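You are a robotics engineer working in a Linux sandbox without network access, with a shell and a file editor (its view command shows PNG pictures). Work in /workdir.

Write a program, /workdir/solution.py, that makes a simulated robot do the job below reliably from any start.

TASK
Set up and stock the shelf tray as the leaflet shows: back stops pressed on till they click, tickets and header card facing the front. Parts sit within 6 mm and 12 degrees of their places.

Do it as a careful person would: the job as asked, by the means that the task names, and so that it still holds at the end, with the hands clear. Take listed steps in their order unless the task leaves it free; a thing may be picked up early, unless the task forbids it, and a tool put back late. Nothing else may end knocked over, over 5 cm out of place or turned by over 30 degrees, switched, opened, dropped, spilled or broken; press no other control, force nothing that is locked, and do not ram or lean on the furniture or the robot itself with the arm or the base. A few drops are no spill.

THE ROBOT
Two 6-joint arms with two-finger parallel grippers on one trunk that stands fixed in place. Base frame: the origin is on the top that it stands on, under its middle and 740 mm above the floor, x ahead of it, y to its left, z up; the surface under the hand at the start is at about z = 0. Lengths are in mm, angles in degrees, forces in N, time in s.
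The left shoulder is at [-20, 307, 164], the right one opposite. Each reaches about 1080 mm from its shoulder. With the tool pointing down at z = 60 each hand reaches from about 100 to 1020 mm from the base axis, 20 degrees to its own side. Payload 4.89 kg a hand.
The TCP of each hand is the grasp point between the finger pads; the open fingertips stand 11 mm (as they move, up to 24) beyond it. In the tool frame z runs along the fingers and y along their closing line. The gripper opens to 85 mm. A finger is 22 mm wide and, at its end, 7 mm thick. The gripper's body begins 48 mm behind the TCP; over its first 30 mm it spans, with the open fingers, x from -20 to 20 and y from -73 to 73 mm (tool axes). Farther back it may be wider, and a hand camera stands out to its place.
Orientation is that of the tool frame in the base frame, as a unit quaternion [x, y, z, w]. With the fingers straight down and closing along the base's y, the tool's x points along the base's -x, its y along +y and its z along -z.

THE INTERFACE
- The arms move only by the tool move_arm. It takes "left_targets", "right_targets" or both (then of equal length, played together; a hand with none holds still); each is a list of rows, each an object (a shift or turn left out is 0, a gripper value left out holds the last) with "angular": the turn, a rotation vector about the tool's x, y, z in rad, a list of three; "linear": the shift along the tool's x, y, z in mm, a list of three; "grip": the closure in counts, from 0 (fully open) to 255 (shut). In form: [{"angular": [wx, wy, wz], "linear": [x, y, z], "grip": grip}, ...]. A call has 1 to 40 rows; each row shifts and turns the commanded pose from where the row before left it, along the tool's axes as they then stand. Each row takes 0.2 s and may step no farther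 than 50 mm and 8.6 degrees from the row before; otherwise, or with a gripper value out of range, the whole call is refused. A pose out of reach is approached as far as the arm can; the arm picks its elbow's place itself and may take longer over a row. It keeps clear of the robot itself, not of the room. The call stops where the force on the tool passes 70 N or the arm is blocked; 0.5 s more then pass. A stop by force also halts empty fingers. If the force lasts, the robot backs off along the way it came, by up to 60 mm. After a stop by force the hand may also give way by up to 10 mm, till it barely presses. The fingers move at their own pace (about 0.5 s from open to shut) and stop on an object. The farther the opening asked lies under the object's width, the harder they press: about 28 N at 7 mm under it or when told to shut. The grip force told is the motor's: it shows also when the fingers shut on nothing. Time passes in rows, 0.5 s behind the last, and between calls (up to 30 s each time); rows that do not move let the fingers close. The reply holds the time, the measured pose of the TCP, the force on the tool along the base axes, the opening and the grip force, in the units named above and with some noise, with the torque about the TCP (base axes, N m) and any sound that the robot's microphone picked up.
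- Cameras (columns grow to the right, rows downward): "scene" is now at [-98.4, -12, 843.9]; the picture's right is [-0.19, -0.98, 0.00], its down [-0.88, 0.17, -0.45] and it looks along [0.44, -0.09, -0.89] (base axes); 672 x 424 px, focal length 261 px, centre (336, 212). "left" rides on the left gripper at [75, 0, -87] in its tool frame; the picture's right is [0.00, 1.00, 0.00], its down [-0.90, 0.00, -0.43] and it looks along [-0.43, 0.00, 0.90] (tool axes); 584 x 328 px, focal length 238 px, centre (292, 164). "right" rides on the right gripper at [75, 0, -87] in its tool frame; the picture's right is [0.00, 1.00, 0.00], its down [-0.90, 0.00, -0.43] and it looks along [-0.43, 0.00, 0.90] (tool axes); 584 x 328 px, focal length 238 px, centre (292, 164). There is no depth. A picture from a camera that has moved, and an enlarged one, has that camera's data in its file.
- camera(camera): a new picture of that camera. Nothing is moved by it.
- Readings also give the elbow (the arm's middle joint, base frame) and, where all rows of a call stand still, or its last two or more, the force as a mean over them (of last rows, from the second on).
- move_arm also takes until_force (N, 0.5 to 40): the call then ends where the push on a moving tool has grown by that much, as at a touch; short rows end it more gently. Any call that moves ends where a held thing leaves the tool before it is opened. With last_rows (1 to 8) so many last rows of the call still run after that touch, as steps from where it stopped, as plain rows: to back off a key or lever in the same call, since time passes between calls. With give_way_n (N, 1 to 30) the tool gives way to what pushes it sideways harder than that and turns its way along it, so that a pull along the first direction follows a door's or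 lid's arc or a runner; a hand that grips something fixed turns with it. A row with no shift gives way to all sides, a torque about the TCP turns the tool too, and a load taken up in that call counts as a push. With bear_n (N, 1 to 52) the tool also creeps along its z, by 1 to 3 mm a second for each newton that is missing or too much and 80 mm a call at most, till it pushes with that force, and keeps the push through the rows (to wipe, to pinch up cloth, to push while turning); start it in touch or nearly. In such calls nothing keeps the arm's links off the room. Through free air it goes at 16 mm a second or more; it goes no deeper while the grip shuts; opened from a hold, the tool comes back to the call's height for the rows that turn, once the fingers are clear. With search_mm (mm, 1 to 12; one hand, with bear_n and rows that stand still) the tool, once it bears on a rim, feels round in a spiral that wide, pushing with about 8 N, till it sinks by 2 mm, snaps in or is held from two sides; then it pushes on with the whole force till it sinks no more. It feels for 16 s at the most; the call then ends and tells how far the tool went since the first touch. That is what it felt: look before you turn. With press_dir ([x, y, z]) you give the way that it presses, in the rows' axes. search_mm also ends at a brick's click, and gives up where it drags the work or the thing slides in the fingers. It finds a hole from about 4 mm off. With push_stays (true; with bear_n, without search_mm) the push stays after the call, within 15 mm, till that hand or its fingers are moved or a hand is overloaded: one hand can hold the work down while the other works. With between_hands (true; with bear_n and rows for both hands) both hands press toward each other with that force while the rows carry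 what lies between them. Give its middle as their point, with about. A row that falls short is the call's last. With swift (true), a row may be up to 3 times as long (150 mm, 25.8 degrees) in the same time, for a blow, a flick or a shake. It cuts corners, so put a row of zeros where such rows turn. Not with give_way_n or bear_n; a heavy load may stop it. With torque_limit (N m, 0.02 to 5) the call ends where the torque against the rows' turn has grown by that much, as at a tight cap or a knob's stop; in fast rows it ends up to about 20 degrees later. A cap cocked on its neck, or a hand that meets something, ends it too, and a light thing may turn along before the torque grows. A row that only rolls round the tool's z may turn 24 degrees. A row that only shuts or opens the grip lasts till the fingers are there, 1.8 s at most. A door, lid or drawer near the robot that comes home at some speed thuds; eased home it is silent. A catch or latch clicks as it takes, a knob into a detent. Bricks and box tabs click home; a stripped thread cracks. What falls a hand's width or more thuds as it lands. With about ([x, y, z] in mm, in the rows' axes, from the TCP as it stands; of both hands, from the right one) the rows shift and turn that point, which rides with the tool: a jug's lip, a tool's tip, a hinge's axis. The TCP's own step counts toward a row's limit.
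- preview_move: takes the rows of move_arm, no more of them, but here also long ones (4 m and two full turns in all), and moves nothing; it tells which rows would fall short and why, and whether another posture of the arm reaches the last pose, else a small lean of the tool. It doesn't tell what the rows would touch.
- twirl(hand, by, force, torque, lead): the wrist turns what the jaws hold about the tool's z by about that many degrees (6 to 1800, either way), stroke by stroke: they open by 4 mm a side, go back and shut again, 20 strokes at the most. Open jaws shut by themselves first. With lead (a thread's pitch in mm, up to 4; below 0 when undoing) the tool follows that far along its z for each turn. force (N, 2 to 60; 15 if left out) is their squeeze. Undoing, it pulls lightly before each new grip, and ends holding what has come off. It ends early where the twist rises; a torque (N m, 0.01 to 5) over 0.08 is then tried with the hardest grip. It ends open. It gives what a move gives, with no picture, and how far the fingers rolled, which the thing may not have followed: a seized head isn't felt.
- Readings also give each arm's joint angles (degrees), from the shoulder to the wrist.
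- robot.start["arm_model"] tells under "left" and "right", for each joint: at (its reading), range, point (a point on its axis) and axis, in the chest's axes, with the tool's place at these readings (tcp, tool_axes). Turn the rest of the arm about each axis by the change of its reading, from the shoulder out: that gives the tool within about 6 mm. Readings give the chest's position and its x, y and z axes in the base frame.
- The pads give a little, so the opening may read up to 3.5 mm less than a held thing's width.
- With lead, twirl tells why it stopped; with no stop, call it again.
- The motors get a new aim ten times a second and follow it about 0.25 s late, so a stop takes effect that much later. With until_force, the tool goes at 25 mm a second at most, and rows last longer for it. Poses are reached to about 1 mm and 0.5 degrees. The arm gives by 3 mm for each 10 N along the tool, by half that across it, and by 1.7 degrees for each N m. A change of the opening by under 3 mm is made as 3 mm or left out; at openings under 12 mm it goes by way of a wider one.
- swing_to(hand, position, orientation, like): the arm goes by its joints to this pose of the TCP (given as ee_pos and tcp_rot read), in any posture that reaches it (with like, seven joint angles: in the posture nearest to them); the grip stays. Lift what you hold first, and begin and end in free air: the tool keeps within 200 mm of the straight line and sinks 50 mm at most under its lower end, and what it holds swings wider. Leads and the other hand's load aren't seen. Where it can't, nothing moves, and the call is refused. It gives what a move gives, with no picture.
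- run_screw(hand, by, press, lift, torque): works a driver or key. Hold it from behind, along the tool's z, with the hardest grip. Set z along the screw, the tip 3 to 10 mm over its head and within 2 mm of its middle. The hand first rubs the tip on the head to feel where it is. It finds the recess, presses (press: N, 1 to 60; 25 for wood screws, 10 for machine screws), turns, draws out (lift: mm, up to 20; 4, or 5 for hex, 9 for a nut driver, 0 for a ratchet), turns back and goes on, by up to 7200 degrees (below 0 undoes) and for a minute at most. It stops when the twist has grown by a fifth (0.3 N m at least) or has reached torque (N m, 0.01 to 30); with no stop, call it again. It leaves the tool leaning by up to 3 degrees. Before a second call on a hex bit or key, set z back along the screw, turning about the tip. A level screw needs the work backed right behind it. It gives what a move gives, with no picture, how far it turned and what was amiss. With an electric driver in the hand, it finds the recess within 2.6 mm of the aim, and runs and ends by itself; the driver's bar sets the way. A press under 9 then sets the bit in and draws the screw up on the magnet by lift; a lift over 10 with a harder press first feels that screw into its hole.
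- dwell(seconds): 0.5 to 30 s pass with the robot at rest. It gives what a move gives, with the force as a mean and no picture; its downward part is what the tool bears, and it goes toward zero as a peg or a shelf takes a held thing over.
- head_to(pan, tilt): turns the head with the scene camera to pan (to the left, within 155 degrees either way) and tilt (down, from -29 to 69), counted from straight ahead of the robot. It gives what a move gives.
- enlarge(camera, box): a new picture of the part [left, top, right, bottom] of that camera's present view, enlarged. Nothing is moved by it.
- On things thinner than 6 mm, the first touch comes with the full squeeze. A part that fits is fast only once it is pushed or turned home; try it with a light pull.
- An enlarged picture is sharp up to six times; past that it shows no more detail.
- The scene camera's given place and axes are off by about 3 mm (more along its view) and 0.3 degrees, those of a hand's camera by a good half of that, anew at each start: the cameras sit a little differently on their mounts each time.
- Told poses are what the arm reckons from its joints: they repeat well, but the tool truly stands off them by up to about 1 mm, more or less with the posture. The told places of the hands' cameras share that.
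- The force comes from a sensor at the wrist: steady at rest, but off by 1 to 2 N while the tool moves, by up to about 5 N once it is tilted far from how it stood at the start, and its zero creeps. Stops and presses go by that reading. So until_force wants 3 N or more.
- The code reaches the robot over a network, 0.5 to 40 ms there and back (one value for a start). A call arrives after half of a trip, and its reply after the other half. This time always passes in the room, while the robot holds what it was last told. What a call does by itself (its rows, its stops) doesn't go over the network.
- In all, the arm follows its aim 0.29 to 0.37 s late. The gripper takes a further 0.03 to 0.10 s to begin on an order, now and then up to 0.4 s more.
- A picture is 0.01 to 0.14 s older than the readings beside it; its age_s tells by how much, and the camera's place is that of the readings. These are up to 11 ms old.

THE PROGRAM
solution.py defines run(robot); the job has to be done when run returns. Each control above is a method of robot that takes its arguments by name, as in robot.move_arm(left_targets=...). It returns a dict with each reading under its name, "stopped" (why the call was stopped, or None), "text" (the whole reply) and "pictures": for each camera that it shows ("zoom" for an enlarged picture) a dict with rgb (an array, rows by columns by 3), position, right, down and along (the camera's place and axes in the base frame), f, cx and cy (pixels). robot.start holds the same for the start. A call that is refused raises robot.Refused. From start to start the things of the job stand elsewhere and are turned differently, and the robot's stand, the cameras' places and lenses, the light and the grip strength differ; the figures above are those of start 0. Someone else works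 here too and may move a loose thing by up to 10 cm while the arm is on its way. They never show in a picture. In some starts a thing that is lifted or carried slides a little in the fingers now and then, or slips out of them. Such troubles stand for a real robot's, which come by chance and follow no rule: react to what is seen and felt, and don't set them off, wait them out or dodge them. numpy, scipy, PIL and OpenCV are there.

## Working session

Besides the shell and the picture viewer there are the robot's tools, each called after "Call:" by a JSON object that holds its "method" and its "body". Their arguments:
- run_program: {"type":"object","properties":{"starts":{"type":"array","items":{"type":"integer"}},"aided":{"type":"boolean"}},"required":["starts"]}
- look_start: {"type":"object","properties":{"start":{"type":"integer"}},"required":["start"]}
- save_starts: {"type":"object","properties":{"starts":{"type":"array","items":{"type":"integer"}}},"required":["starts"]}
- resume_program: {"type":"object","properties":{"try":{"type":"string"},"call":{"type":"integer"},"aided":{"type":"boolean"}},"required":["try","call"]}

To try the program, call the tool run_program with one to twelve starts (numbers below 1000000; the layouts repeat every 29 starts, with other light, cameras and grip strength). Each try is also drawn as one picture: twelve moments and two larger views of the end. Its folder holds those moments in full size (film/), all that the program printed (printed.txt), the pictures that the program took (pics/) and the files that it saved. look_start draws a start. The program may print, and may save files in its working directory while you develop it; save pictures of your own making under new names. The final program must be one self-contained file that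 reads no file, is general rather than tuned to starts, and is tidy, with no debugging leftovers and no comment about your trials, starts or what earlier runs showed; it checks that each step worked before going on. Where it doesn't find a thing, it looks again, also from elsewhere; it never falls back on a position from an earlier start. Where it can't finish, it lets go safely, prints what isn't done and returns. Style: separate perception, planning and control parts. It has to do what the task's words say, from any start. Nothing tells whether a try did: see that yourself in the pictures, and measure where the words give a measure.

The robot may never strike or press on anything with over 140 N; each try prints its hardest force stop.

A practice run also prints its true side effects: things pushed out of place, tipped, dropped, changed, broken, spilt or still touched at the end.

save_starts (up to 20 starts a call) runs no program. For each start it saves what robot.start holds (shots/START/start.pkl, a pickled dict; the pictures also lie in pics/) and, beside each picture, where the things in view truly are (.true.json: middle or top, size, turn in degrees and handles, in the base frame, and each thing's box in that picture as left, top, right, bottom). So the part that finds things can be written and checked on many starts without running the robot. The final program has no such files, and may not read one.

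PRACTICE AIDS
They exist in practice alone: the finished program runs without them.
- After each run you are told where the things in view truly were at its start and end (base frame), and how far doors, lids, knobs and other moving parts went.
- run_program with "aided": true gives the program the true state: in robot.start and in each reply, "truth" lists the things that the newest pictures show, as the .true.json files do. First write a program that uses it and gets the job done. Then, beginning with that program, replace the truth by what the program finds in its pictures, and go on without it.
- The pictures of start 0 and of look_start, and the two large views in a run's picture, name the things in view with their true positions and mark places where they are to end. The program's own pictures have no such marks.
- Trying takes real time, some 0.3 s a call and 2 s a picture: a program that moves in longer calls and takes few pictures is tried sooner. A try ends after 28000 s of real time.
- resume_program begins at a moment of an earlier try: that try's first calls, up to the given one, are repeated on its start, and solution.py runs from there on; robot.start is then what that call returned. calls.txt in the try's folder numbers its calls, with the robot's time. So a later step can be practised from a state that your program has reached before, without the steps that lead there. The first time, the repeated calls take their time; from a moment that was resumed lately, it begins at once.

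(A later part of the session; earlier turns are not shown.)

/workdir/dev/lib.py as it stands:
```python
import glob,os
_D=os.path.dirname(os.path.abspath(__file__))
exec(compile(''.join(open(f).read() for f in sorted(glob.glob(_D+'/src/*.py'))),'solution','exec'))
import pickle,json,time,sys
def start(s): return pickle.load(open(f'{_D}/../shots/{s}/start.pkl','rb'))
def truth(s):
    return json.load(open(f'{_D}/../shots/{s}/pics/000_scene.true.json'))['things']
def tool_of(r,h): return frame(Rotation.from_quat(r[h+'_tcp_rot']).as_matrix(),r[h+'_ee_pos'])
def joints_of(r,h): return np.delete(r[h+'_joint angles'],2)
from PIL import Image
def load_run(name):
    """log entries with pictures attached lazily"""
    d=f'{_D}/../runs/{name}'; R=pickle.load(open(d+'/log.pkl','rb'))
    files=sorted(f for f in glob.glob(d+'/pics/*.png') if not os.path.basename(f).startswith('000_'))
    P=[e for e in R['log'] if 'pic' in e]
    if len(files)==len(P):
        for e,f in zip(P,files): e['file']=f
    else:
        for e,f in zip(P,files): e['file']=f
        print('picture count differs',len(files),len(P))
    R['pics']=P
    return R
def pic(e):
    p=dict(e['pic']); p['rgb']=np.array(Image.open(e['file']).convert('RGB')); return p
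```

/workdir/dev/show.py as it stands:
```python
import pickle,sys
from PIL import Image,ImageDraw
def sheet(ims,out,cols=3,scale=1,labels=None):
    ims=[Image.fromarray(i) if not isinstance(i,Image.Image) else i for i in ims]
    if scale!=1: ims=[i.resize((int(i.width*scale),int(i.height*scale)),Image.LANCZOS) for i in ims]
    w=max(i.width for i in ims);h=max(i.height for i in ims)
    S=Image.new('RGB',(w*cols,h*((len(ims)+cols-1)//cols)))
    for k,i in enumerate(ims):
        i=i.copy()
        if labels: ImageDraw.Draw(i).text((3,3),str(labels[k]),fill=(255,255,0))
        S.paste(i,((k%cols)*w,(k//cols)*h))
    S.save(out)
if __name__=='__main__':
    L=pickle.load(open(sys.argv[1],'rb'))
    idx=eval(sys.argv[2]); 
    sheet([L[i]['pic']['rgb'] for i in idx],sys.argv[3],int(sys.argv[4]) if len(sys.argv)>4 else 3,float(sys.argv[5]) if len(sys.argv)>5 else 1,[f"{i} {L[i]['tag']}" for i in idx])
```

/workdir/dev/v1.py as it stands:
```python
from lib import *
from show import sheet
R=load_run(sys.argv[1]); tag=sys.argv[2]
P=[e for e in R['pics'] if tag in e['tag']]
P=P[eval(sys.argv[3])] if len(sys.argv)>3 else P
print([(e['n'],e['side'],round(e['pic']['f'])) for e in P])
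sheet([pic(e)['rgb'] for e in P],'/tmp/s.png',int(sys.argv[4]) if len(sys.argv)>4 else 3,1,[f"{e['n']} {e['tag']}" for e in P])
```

View /tmp/s.png

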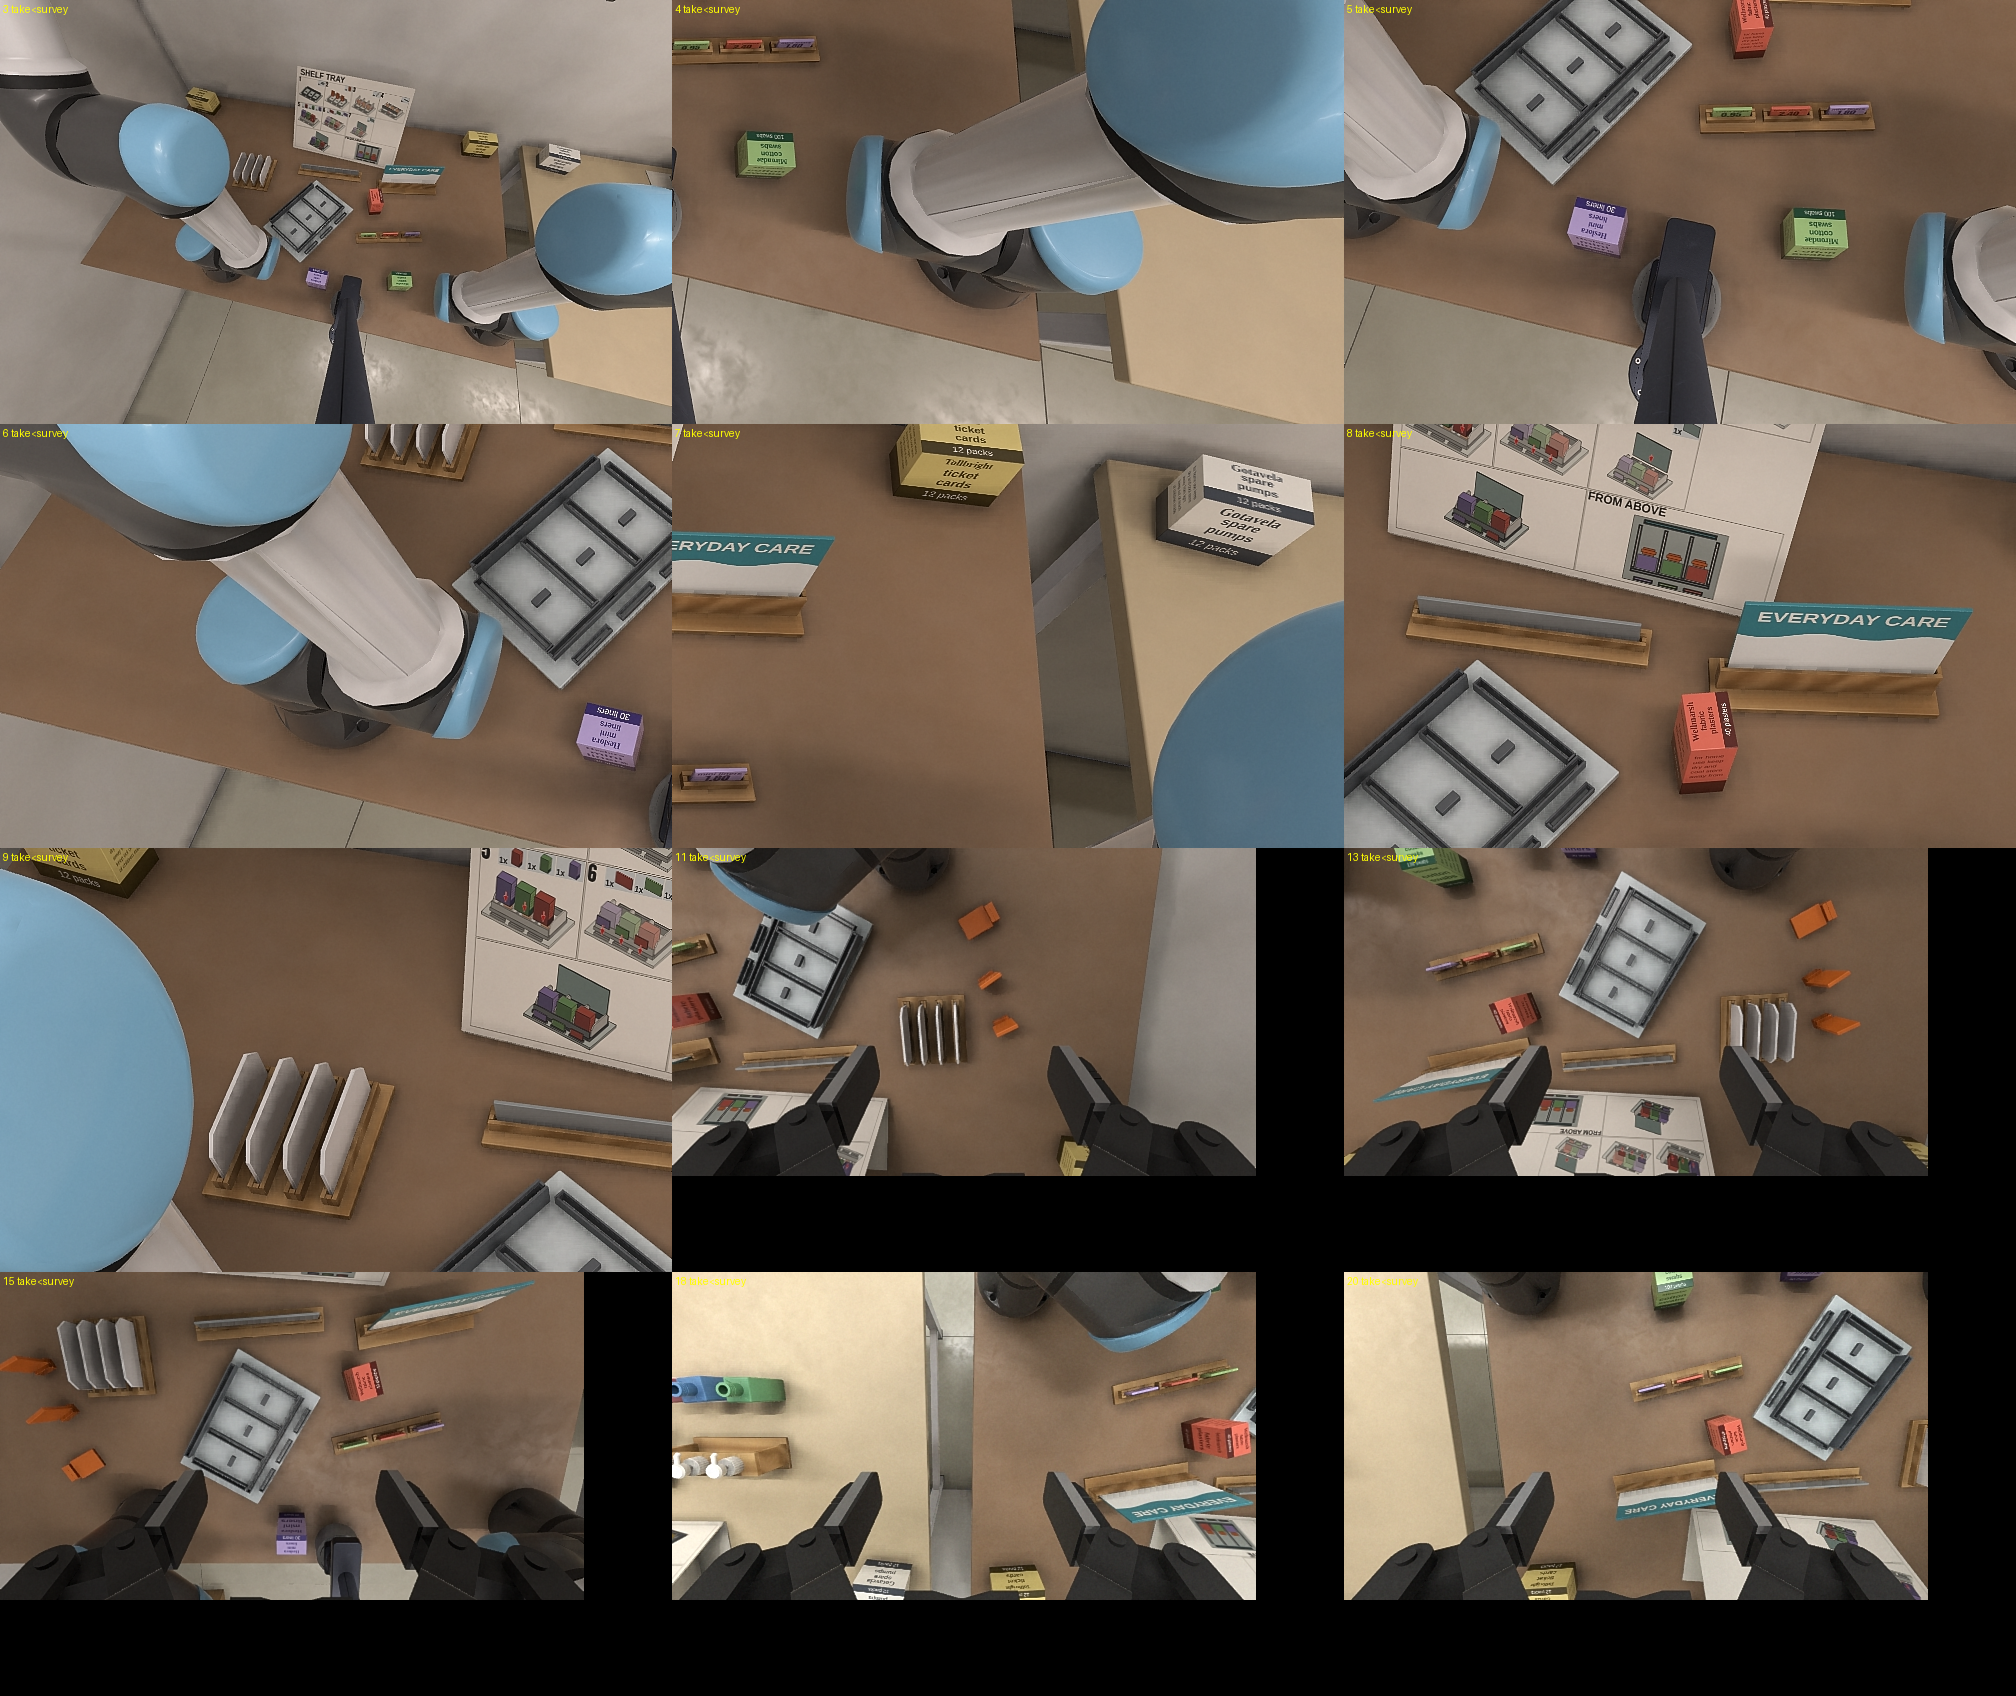

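```bash
cd /workdir/dev && cat > v2.py <<'EOF'
from lib import *
R=load_run('014_start8')
seen={}
for e in R['pics'][:14]:
    for t in e['truth']: seen.setdefault((t['name'],tuple(np.round(np.array(t['centre'])/10))),t)
for t in seen.values(): print({k:v for k,v in t.items() if k!='box'})
print(R['errors'])
import collections
print(collections.Counter(t['name'] for s in range(29) for t in truth(s)))
EOF
python3 v2.py; cat c1.py; ls ../runs/014_start8 ../runs/014_start8/pics | head -30
```

```text
{'name': 'shelf tray plate', 'centre': [267.0, 193.0, 18.0], 'size': [270.0, 190.0, 36.0], 'yaw': -30.0, 'tilt': 0, 'foot_top_z': [0.0, 36.0]}
{'name': 'lane divider', 'centre': [418.0, 403.0, 36.0], 'size': [120.0, 4.0, 55.0], 'yaw': 2.0, 'tilt': 0, 'foot_top_z': [8.0, 63.0]}
{'name': 'lane divider', 'centre': [416.0, 437.0, 36.0], 'size': [120.0, 4.0, 55.0], 'yaw': 2.0, 'tilt': 0, 'foot_top_z': [8.0, 63.0]}
{'name': 'lane divider', 'centre': [415.0, 471.0, 36.0], 'size': [120.0, 4.0, 55.0], 'yaw': 2.0, 'tilt': 0, 'foot_top_z': [8.0, 63.0]}
{'name': 'lane divider', 'centre': [413.0, 505.0, 36.0], 'size': [120.0, 4.0, 55.0], 'yaw': 2.0, 'tilt': 0, 'foot_top_z': [8.0, 63.0]}
{'name': 'front fence', 'centre': [477.0, 164.0, 26.0], 'size': [226.0, 4.0, 36.0], 'yaw': -86.0, 'tilt': 0, 'foot_top_z': [8.0, 44.0]}
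{'name': 'header card', 'centre': [477.0, -136.0, 73.0], 'size': [200.0, 4.0, 130.0], 'yaw': -80.0, 'tilt': 0, 'foot_top_z': [8.0, 138.0]}
{'name': 'mini liner carton', 'centre': [56.0, 104.0, 44.0], 'size': [58.0, 42.0, 88.0], 'yaw': 90.0, 'tilt': 0, 'foot_top_z': [0.0, 88.0]}
{'name': 'purple price ticket', 'centre': [276.0, -171.0, 24.0], 'size': [50.0, 4.0, 32.0], 'yaw': -76.0, 'tilt': 0, 'foot_top_z': [8.0, 40.0]}
{'name': 'cotton swab carton', 'centre': [102.0, -140.0, 44.0], 'size': [58.0, 42.0, 88.0], 'yaw': 100.0, 'tilt': 0, 'foot_top_z': [0.0, 88.0]}
{'name': 'green price ticket', 'centre': [241.0, -25.0, 24.0], 'size': [50.0, 4.0, 32.0], 'yaw': -76.0, 'tilt': 0, 'foot_top_z': [8.0, 40.0]}
{'name': 'fabric plaster carton', 'centre': [364.0, -28.0, 44.0], 'size': [58.0, 42.0, 88.0], 'yaw': 17.0, 'tilt': 0, 'foot_top_z': [0.0, 88.0]}
{'name': 'red price ticket', 'centre': [259.0, -98.0, 24.0], 'size': [50.0, 4.0, 32.0], 'yaw': -76.0, 'tilt': 0, 'foot_top_z': [8.0, 40.0]}
{'name': 'back stop', 'centre': [192.0, 551.0, 8.0], 'size': [44.0, 20.0, 72.0], 'yaw': 29.0, 'tilt': 96, 'foot_top_z': [-6.0, 22.0]}
{'name': 'back stop', 'centre': [306.0, 569.0, 36.0], 'size': [44.0, 20.0, 72.0], 'yaw': -55.0, 'tilt': 0, 'foot_top_z': [0.0, 72.0]}
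{'name': 'back stop', 'centre': [399.0, 601.0, 36.0], 'size': [44.0, 20.0, 72.0], 'yaw': -64.0, 'tilt': 0, 'foot_top_z': [0.0, 72.0]}
{'name': 'fence holder', 'centre': [477.0, 164.0, 10.0], 'size': [250.0, 45.0, 20.0], 'yaw': -86.0, 'tilt': 0, 'foot_top_z': [0.0, 20.0]}
{'scene': array([0., 0., 0., 0., 0., 0.]), 'right': array([-0.01216497, -0.15824249, -2.60336039, -0.13108699,  0.13937071,
        0.09566687]), 'left': array([ 0.55939418,  0.46476302,  2.72907676, -0.28129068, -0.03861346,
       -0.01559224])}
Counter({'lane divider': 116, 'back stop': 77, 'shelf tray plate': 29, 'front fence': 29, 'header card': 29, 'fabric plaster carton': 29, 'cotton swab carton': 28, 'mini liner carton': 26, 'green price ticket': 25, 'red price ticket': 23, 'purple price ticket': 20, 'shelf tray leaflet': 17, 'card holder': 7, 'fence holder': 6, 'ticket card box': 3})
from feas import *
def render(view, items, balls, step=2):
    w,h=view.size//step
    u,v=np.meshgrid((np.arange(w)+.5)*step,(np.arange(h)+.5)*step)
    rays=unit(np.stack([(u-view.centre[0])/view.focal,(v-view.centre[1])/view.focal,np.ones_like(u)],-1)@view.pose[:3,:3].T)
    depth=np.where(rays[...,2]<-1e-3,-view.eye[2]/np.minimum(rays[...,2],-1e-3),1e4); label=np.zeros((h,w),int); face=np.zeros((h,w))
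    p=view.eye+rays*depth[...,None]; label[(abs(p[...,1])>450)|(p[...,0]<0)|(p[...,0]>600)]=-1
    for boxes,l in items:
        for c,a,hf in zip(boxes.centres,boxes.axes,boxes.halves):
            o=(view.eye-c)@a; d=rays@a+1e-9
            t1,t2=(-hf-o)/d,(hf-o)/d
            lo=np.minimum(t1,t2); en,le=lo.max(-1),np.maximum(t1,t2).min(-1)
            m=(en<le)&(en>0)&(en<depth); depth[m]=en[m]; label[m]=l; face[m]=np.abs(a[2])[lo.argmax(-1)][m]
    for c,r in zip(balls.centres,balls.radii):
        t=rays@(c-view.eye); m=(t>0)&(((c-view.eye)**2).sum()-t*t<(r+18)**2); label[m]=-1
    return depth,label,face
MAT=['table','plate','slot','wood','orange','white','grey','purple','green','red','purpleT','greenT','redT','teal','hwhite']
def robot_of(st):
    P=[Posture(h,joints_of(st,h)) for h in SIDES]
    return Boxes.joined([MAST_FOOT.grown(10)]+[gripper(round(st[h+'_finger_gap'])).at(tool_of(st,h)) for h in SIDES]), Balls.joined([MAST]+[p.links for p in P])
if __name__=='__main__':
  out=[]
  for s in (2,3,5,8,10,12,17,26):
    R=load_run(f'014_start{s}'); known={}
    P=[e for e in R['pics'] if 'file' in e]
    first=[t for e in P if 'survey' in e['tag'] for t in e['truth']]
    th=[]
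    for t in first:
        if not any(u['name']==t['name'] and np.linalg.norm(np.array(u['centre'])-t['centre'])<20 for u in th): th.append(t)
    w0=world_of(th)
    for e in P:
        if not ('survey' in e['tag'] or 'calib' in e['tag'] or 'find_part' in e['tag']): continue
        cam=e['side']; v=View(pic(e),R['errors'][cam]); w=world_of(e['truth'])
        pb=PLATE.boxes.at(w0.plate); sub=lambda b,i:Boxes(b.centres[i],b.axes[i],b.halves[i])
        items=[(sub(pb,slice(0,1)),1),(sub(pb,slice(1,None)),2)]+[(h.boxes,3) for h in w0.holders]+[(f,-1) for f in w0.fixtures]
        for p in w.parts:
            if abs(p.pose[2,2])<.9 and p.kind is not STOP: continue
            if p.kind not in (STOP,CARTON):
                t=min(e['truth'],key=lambda t:np.linalg.norm(p.pose[:3,3]-t['centre'])); p.pose[2,3]=t['centre'][2]
            if p.kind is HEADER: items+=[(Boxes.spanning((-100,100,-2,2,25,65)).at(p.pose),13),(Boxes.spanning((-100,100,-2,2,0,25)).at(p.pose),-1),(Boxes.spanning((-100,100,-2,2,-65,0)).at(p.pose),14)]
            else: items.append((p.boxes,MAT.index(p.colour+('T' if p.kind is TICKET else ''))))
        hb,balls=robot_of(e['state']); items.append((hb,-1))
        d,l,f=render(v,items,balls,3)
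        rgb=v.rgb[1::3,1::3][:l.shape[0],:l.shape[1]]
        for k in range(len(MAT)):
            m=ndimage.binary_erosion(l==k,iterations=1 if cam!='scene' else 2)
            if m.sum()>3:
                i=np.random.permutation(m.sum())[:300]; out.append(dict(s=s,n=e['n'],cam=cam,tag=e['tag'],mat=MAT[k],rgb=rgb[m][i],top=f[m][i],count=m.sum()))
    print(s,flush=True)
  pickle.dump(out,open('colours.pkl','wb'))
../runs/014_start8:
calls.txt
film
film.png
log.pkl
pics
printed.txt
solution.py

../runs/014_start8/pics:
000_left.json
000_left.png
000_right.json
000_right.png
000_scene.json
000_scene.png
004_scene.json
004_scene.png
005_zoom.json
005_zoom.png
006_zoom.json
006_zoom.png
007_zoom.json
007_zoom.png
008_zoom.json
008_zoom.png
009_zoom.json
009_zoom.png
010_zoom.json
010_zoom.png
```

```bash
cd /workdir/dev && python3 v1.py 014_start5 find_part 'slice(2,18,2)' 3; python3 - <<'EOF'
import sys; sys.path.insert(0,'/workdir/dev')
from lib import *
seen={}
for s in (2,3,5,8,10,12,17,26):
  R=load_run(f'014_start{s}')
  for e in R['pics']:
    for t in e['truth']: 
        seen.setdefault(t['name'],t)
for t in seen.values(): print({k:v for k,v in t.items() if k!='box'})
EOF
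```

```text
[(73, 'left', 551), (103, 'left', 398), (130, 'right', 400), (157, 'left', 238), (184, 'right', 520), (202, 'right', 522), (220, 'right', 522), (238, 'right', 522)]
{'name': 'shelf tray plate', 'centre': [328.0, -50.0, 18.0], 'size': [270.0, 190.0, 36.0], 'yaw': -90.0, 'tilt': 0, 'foot_top_z': [0.0, 36.0]}
{'name': 'lane divider', 'centre': [366.0, 167.0, 36.0], 'size': [120.0, 4.0, 55.0], 'yaw': 5.0, 'tilt': 0, 'foot_top_z': [8.0, 63.0]}
{'name': 'front fence', 'centre': [488.0, -91.0, 26.0], 'size': [226.0, 4.0, 36.0], 'yaw': -90.0, 'tilt': 0, 'foot_top_z': [8.0, 44.0]}
{'name': 'header card', 'centre': [471.0, -409.0, 73.0], 'size': [200.0, 4.0, 130.0], 'yaw': -93.0, 'tilt': 0, 'foot_top_z': [8.0, 138.0]}
{'name': 'cotton swab carton', 'centre': [383.0, -408.0, 44.0], 'size': [58.0, 42.0, 88.0], 'yaw': -27.0, 'tilt': 0, 'foot_top_z': [0.0, 88.0]}
{'name': 'green price ticket', 'centre': [243.0, -283.0, 24.0], 'size': [50.0, 4.0, 32.0], 'yaw': -107.0, 'tilt': 0, 'foot_top_z': [8.0, 40.0]}
{'name': 'fabric plaster carton', 'centre': [383.0, -252.0, 44.0], 'size': [58.0, 42.0, 88.0], 'yaw': 46.0, 'tilt': 0, 'foot_top_z': [0.0, 88.0]}
{'name': 'red price ticket', 'centre': [222.0, -355.0, 24.0], 'size': [50.0, 4.0, 32.0], 'yaw': -107.0, 'tilt': 0, 'foot_top_z': [8.0, 40.0]}
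{'name': 'back stop', 'centre': [243.0, 326.0, 36.0], 'size': [44.0, 20.0, 72.0], 'yaw': -63.0, 'tilt': 0, 'foot_top_z': [0.0, 72.0]}
{'name': 'divider holder', 'centre': [362.0, 217.0, 10.0], 'size': [150.0, 140.0, 20.0], 'yaw': 5.0, 'tilt': 0, 'foot_top_z': [0.0, 20.0]}
{'name': 'purple price ticket', 'centre': [200.0, -426.0, 24.0], 'size': [50.0, 4.0, 32.0], 'yaw': -107.0, 'tilt': 0, 'foot_top_z': [8.0, 40.0]}
{'name': 'mini liner carton', 'centre': [247.0, -570.0, 44.0], 'size': [58.0, 42.0, 88.0], 'yaw': 9.0, 'tilt': 0, 'foot_top_z': [0.0, 88.0]}
{'name': 'fence holder', 'centre': [488.0, -91.0, 10.0], 'size': [250.0, 45.0, 20.0], 'yaw': -90.0, 'tilt': 0, 'foot_top_z': [0.0, 20.0]}
{'name': 'ticket card box', 'centre': [713.0, 550.0, 38.0], 'size': [110.0, 65.0, 75.0], 'yaw': -97.0, 'tilt': 0, 'foot_top_z': [0.0, 75.0]}
{'name': 'ticket holder', 'centre': [222.0, -355.0, 10.0], 'size': [230.0, 40.0, 20.0], 'yaw': -107.0, 'tilt': 0, 'foot_top_z': [0.0, 20.0]}
{'name': 'shelf tray leaflet', 'centre': [645.0, 15.0, 133.0], 'size': [420.0, 193.0, 265.0], 'yaw': -95.0, 'tilt': 0, 'foot_top_z': [0.0, 265.0]}
{'name': 'card holder', 'centre': [471.0, -409.0, 20.0], 'size': [225.0, 60.0, 40.0], 'yaw': -93.0, 'tilt': 0, 'foot_top_z': [0.0, 40.0]}
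```

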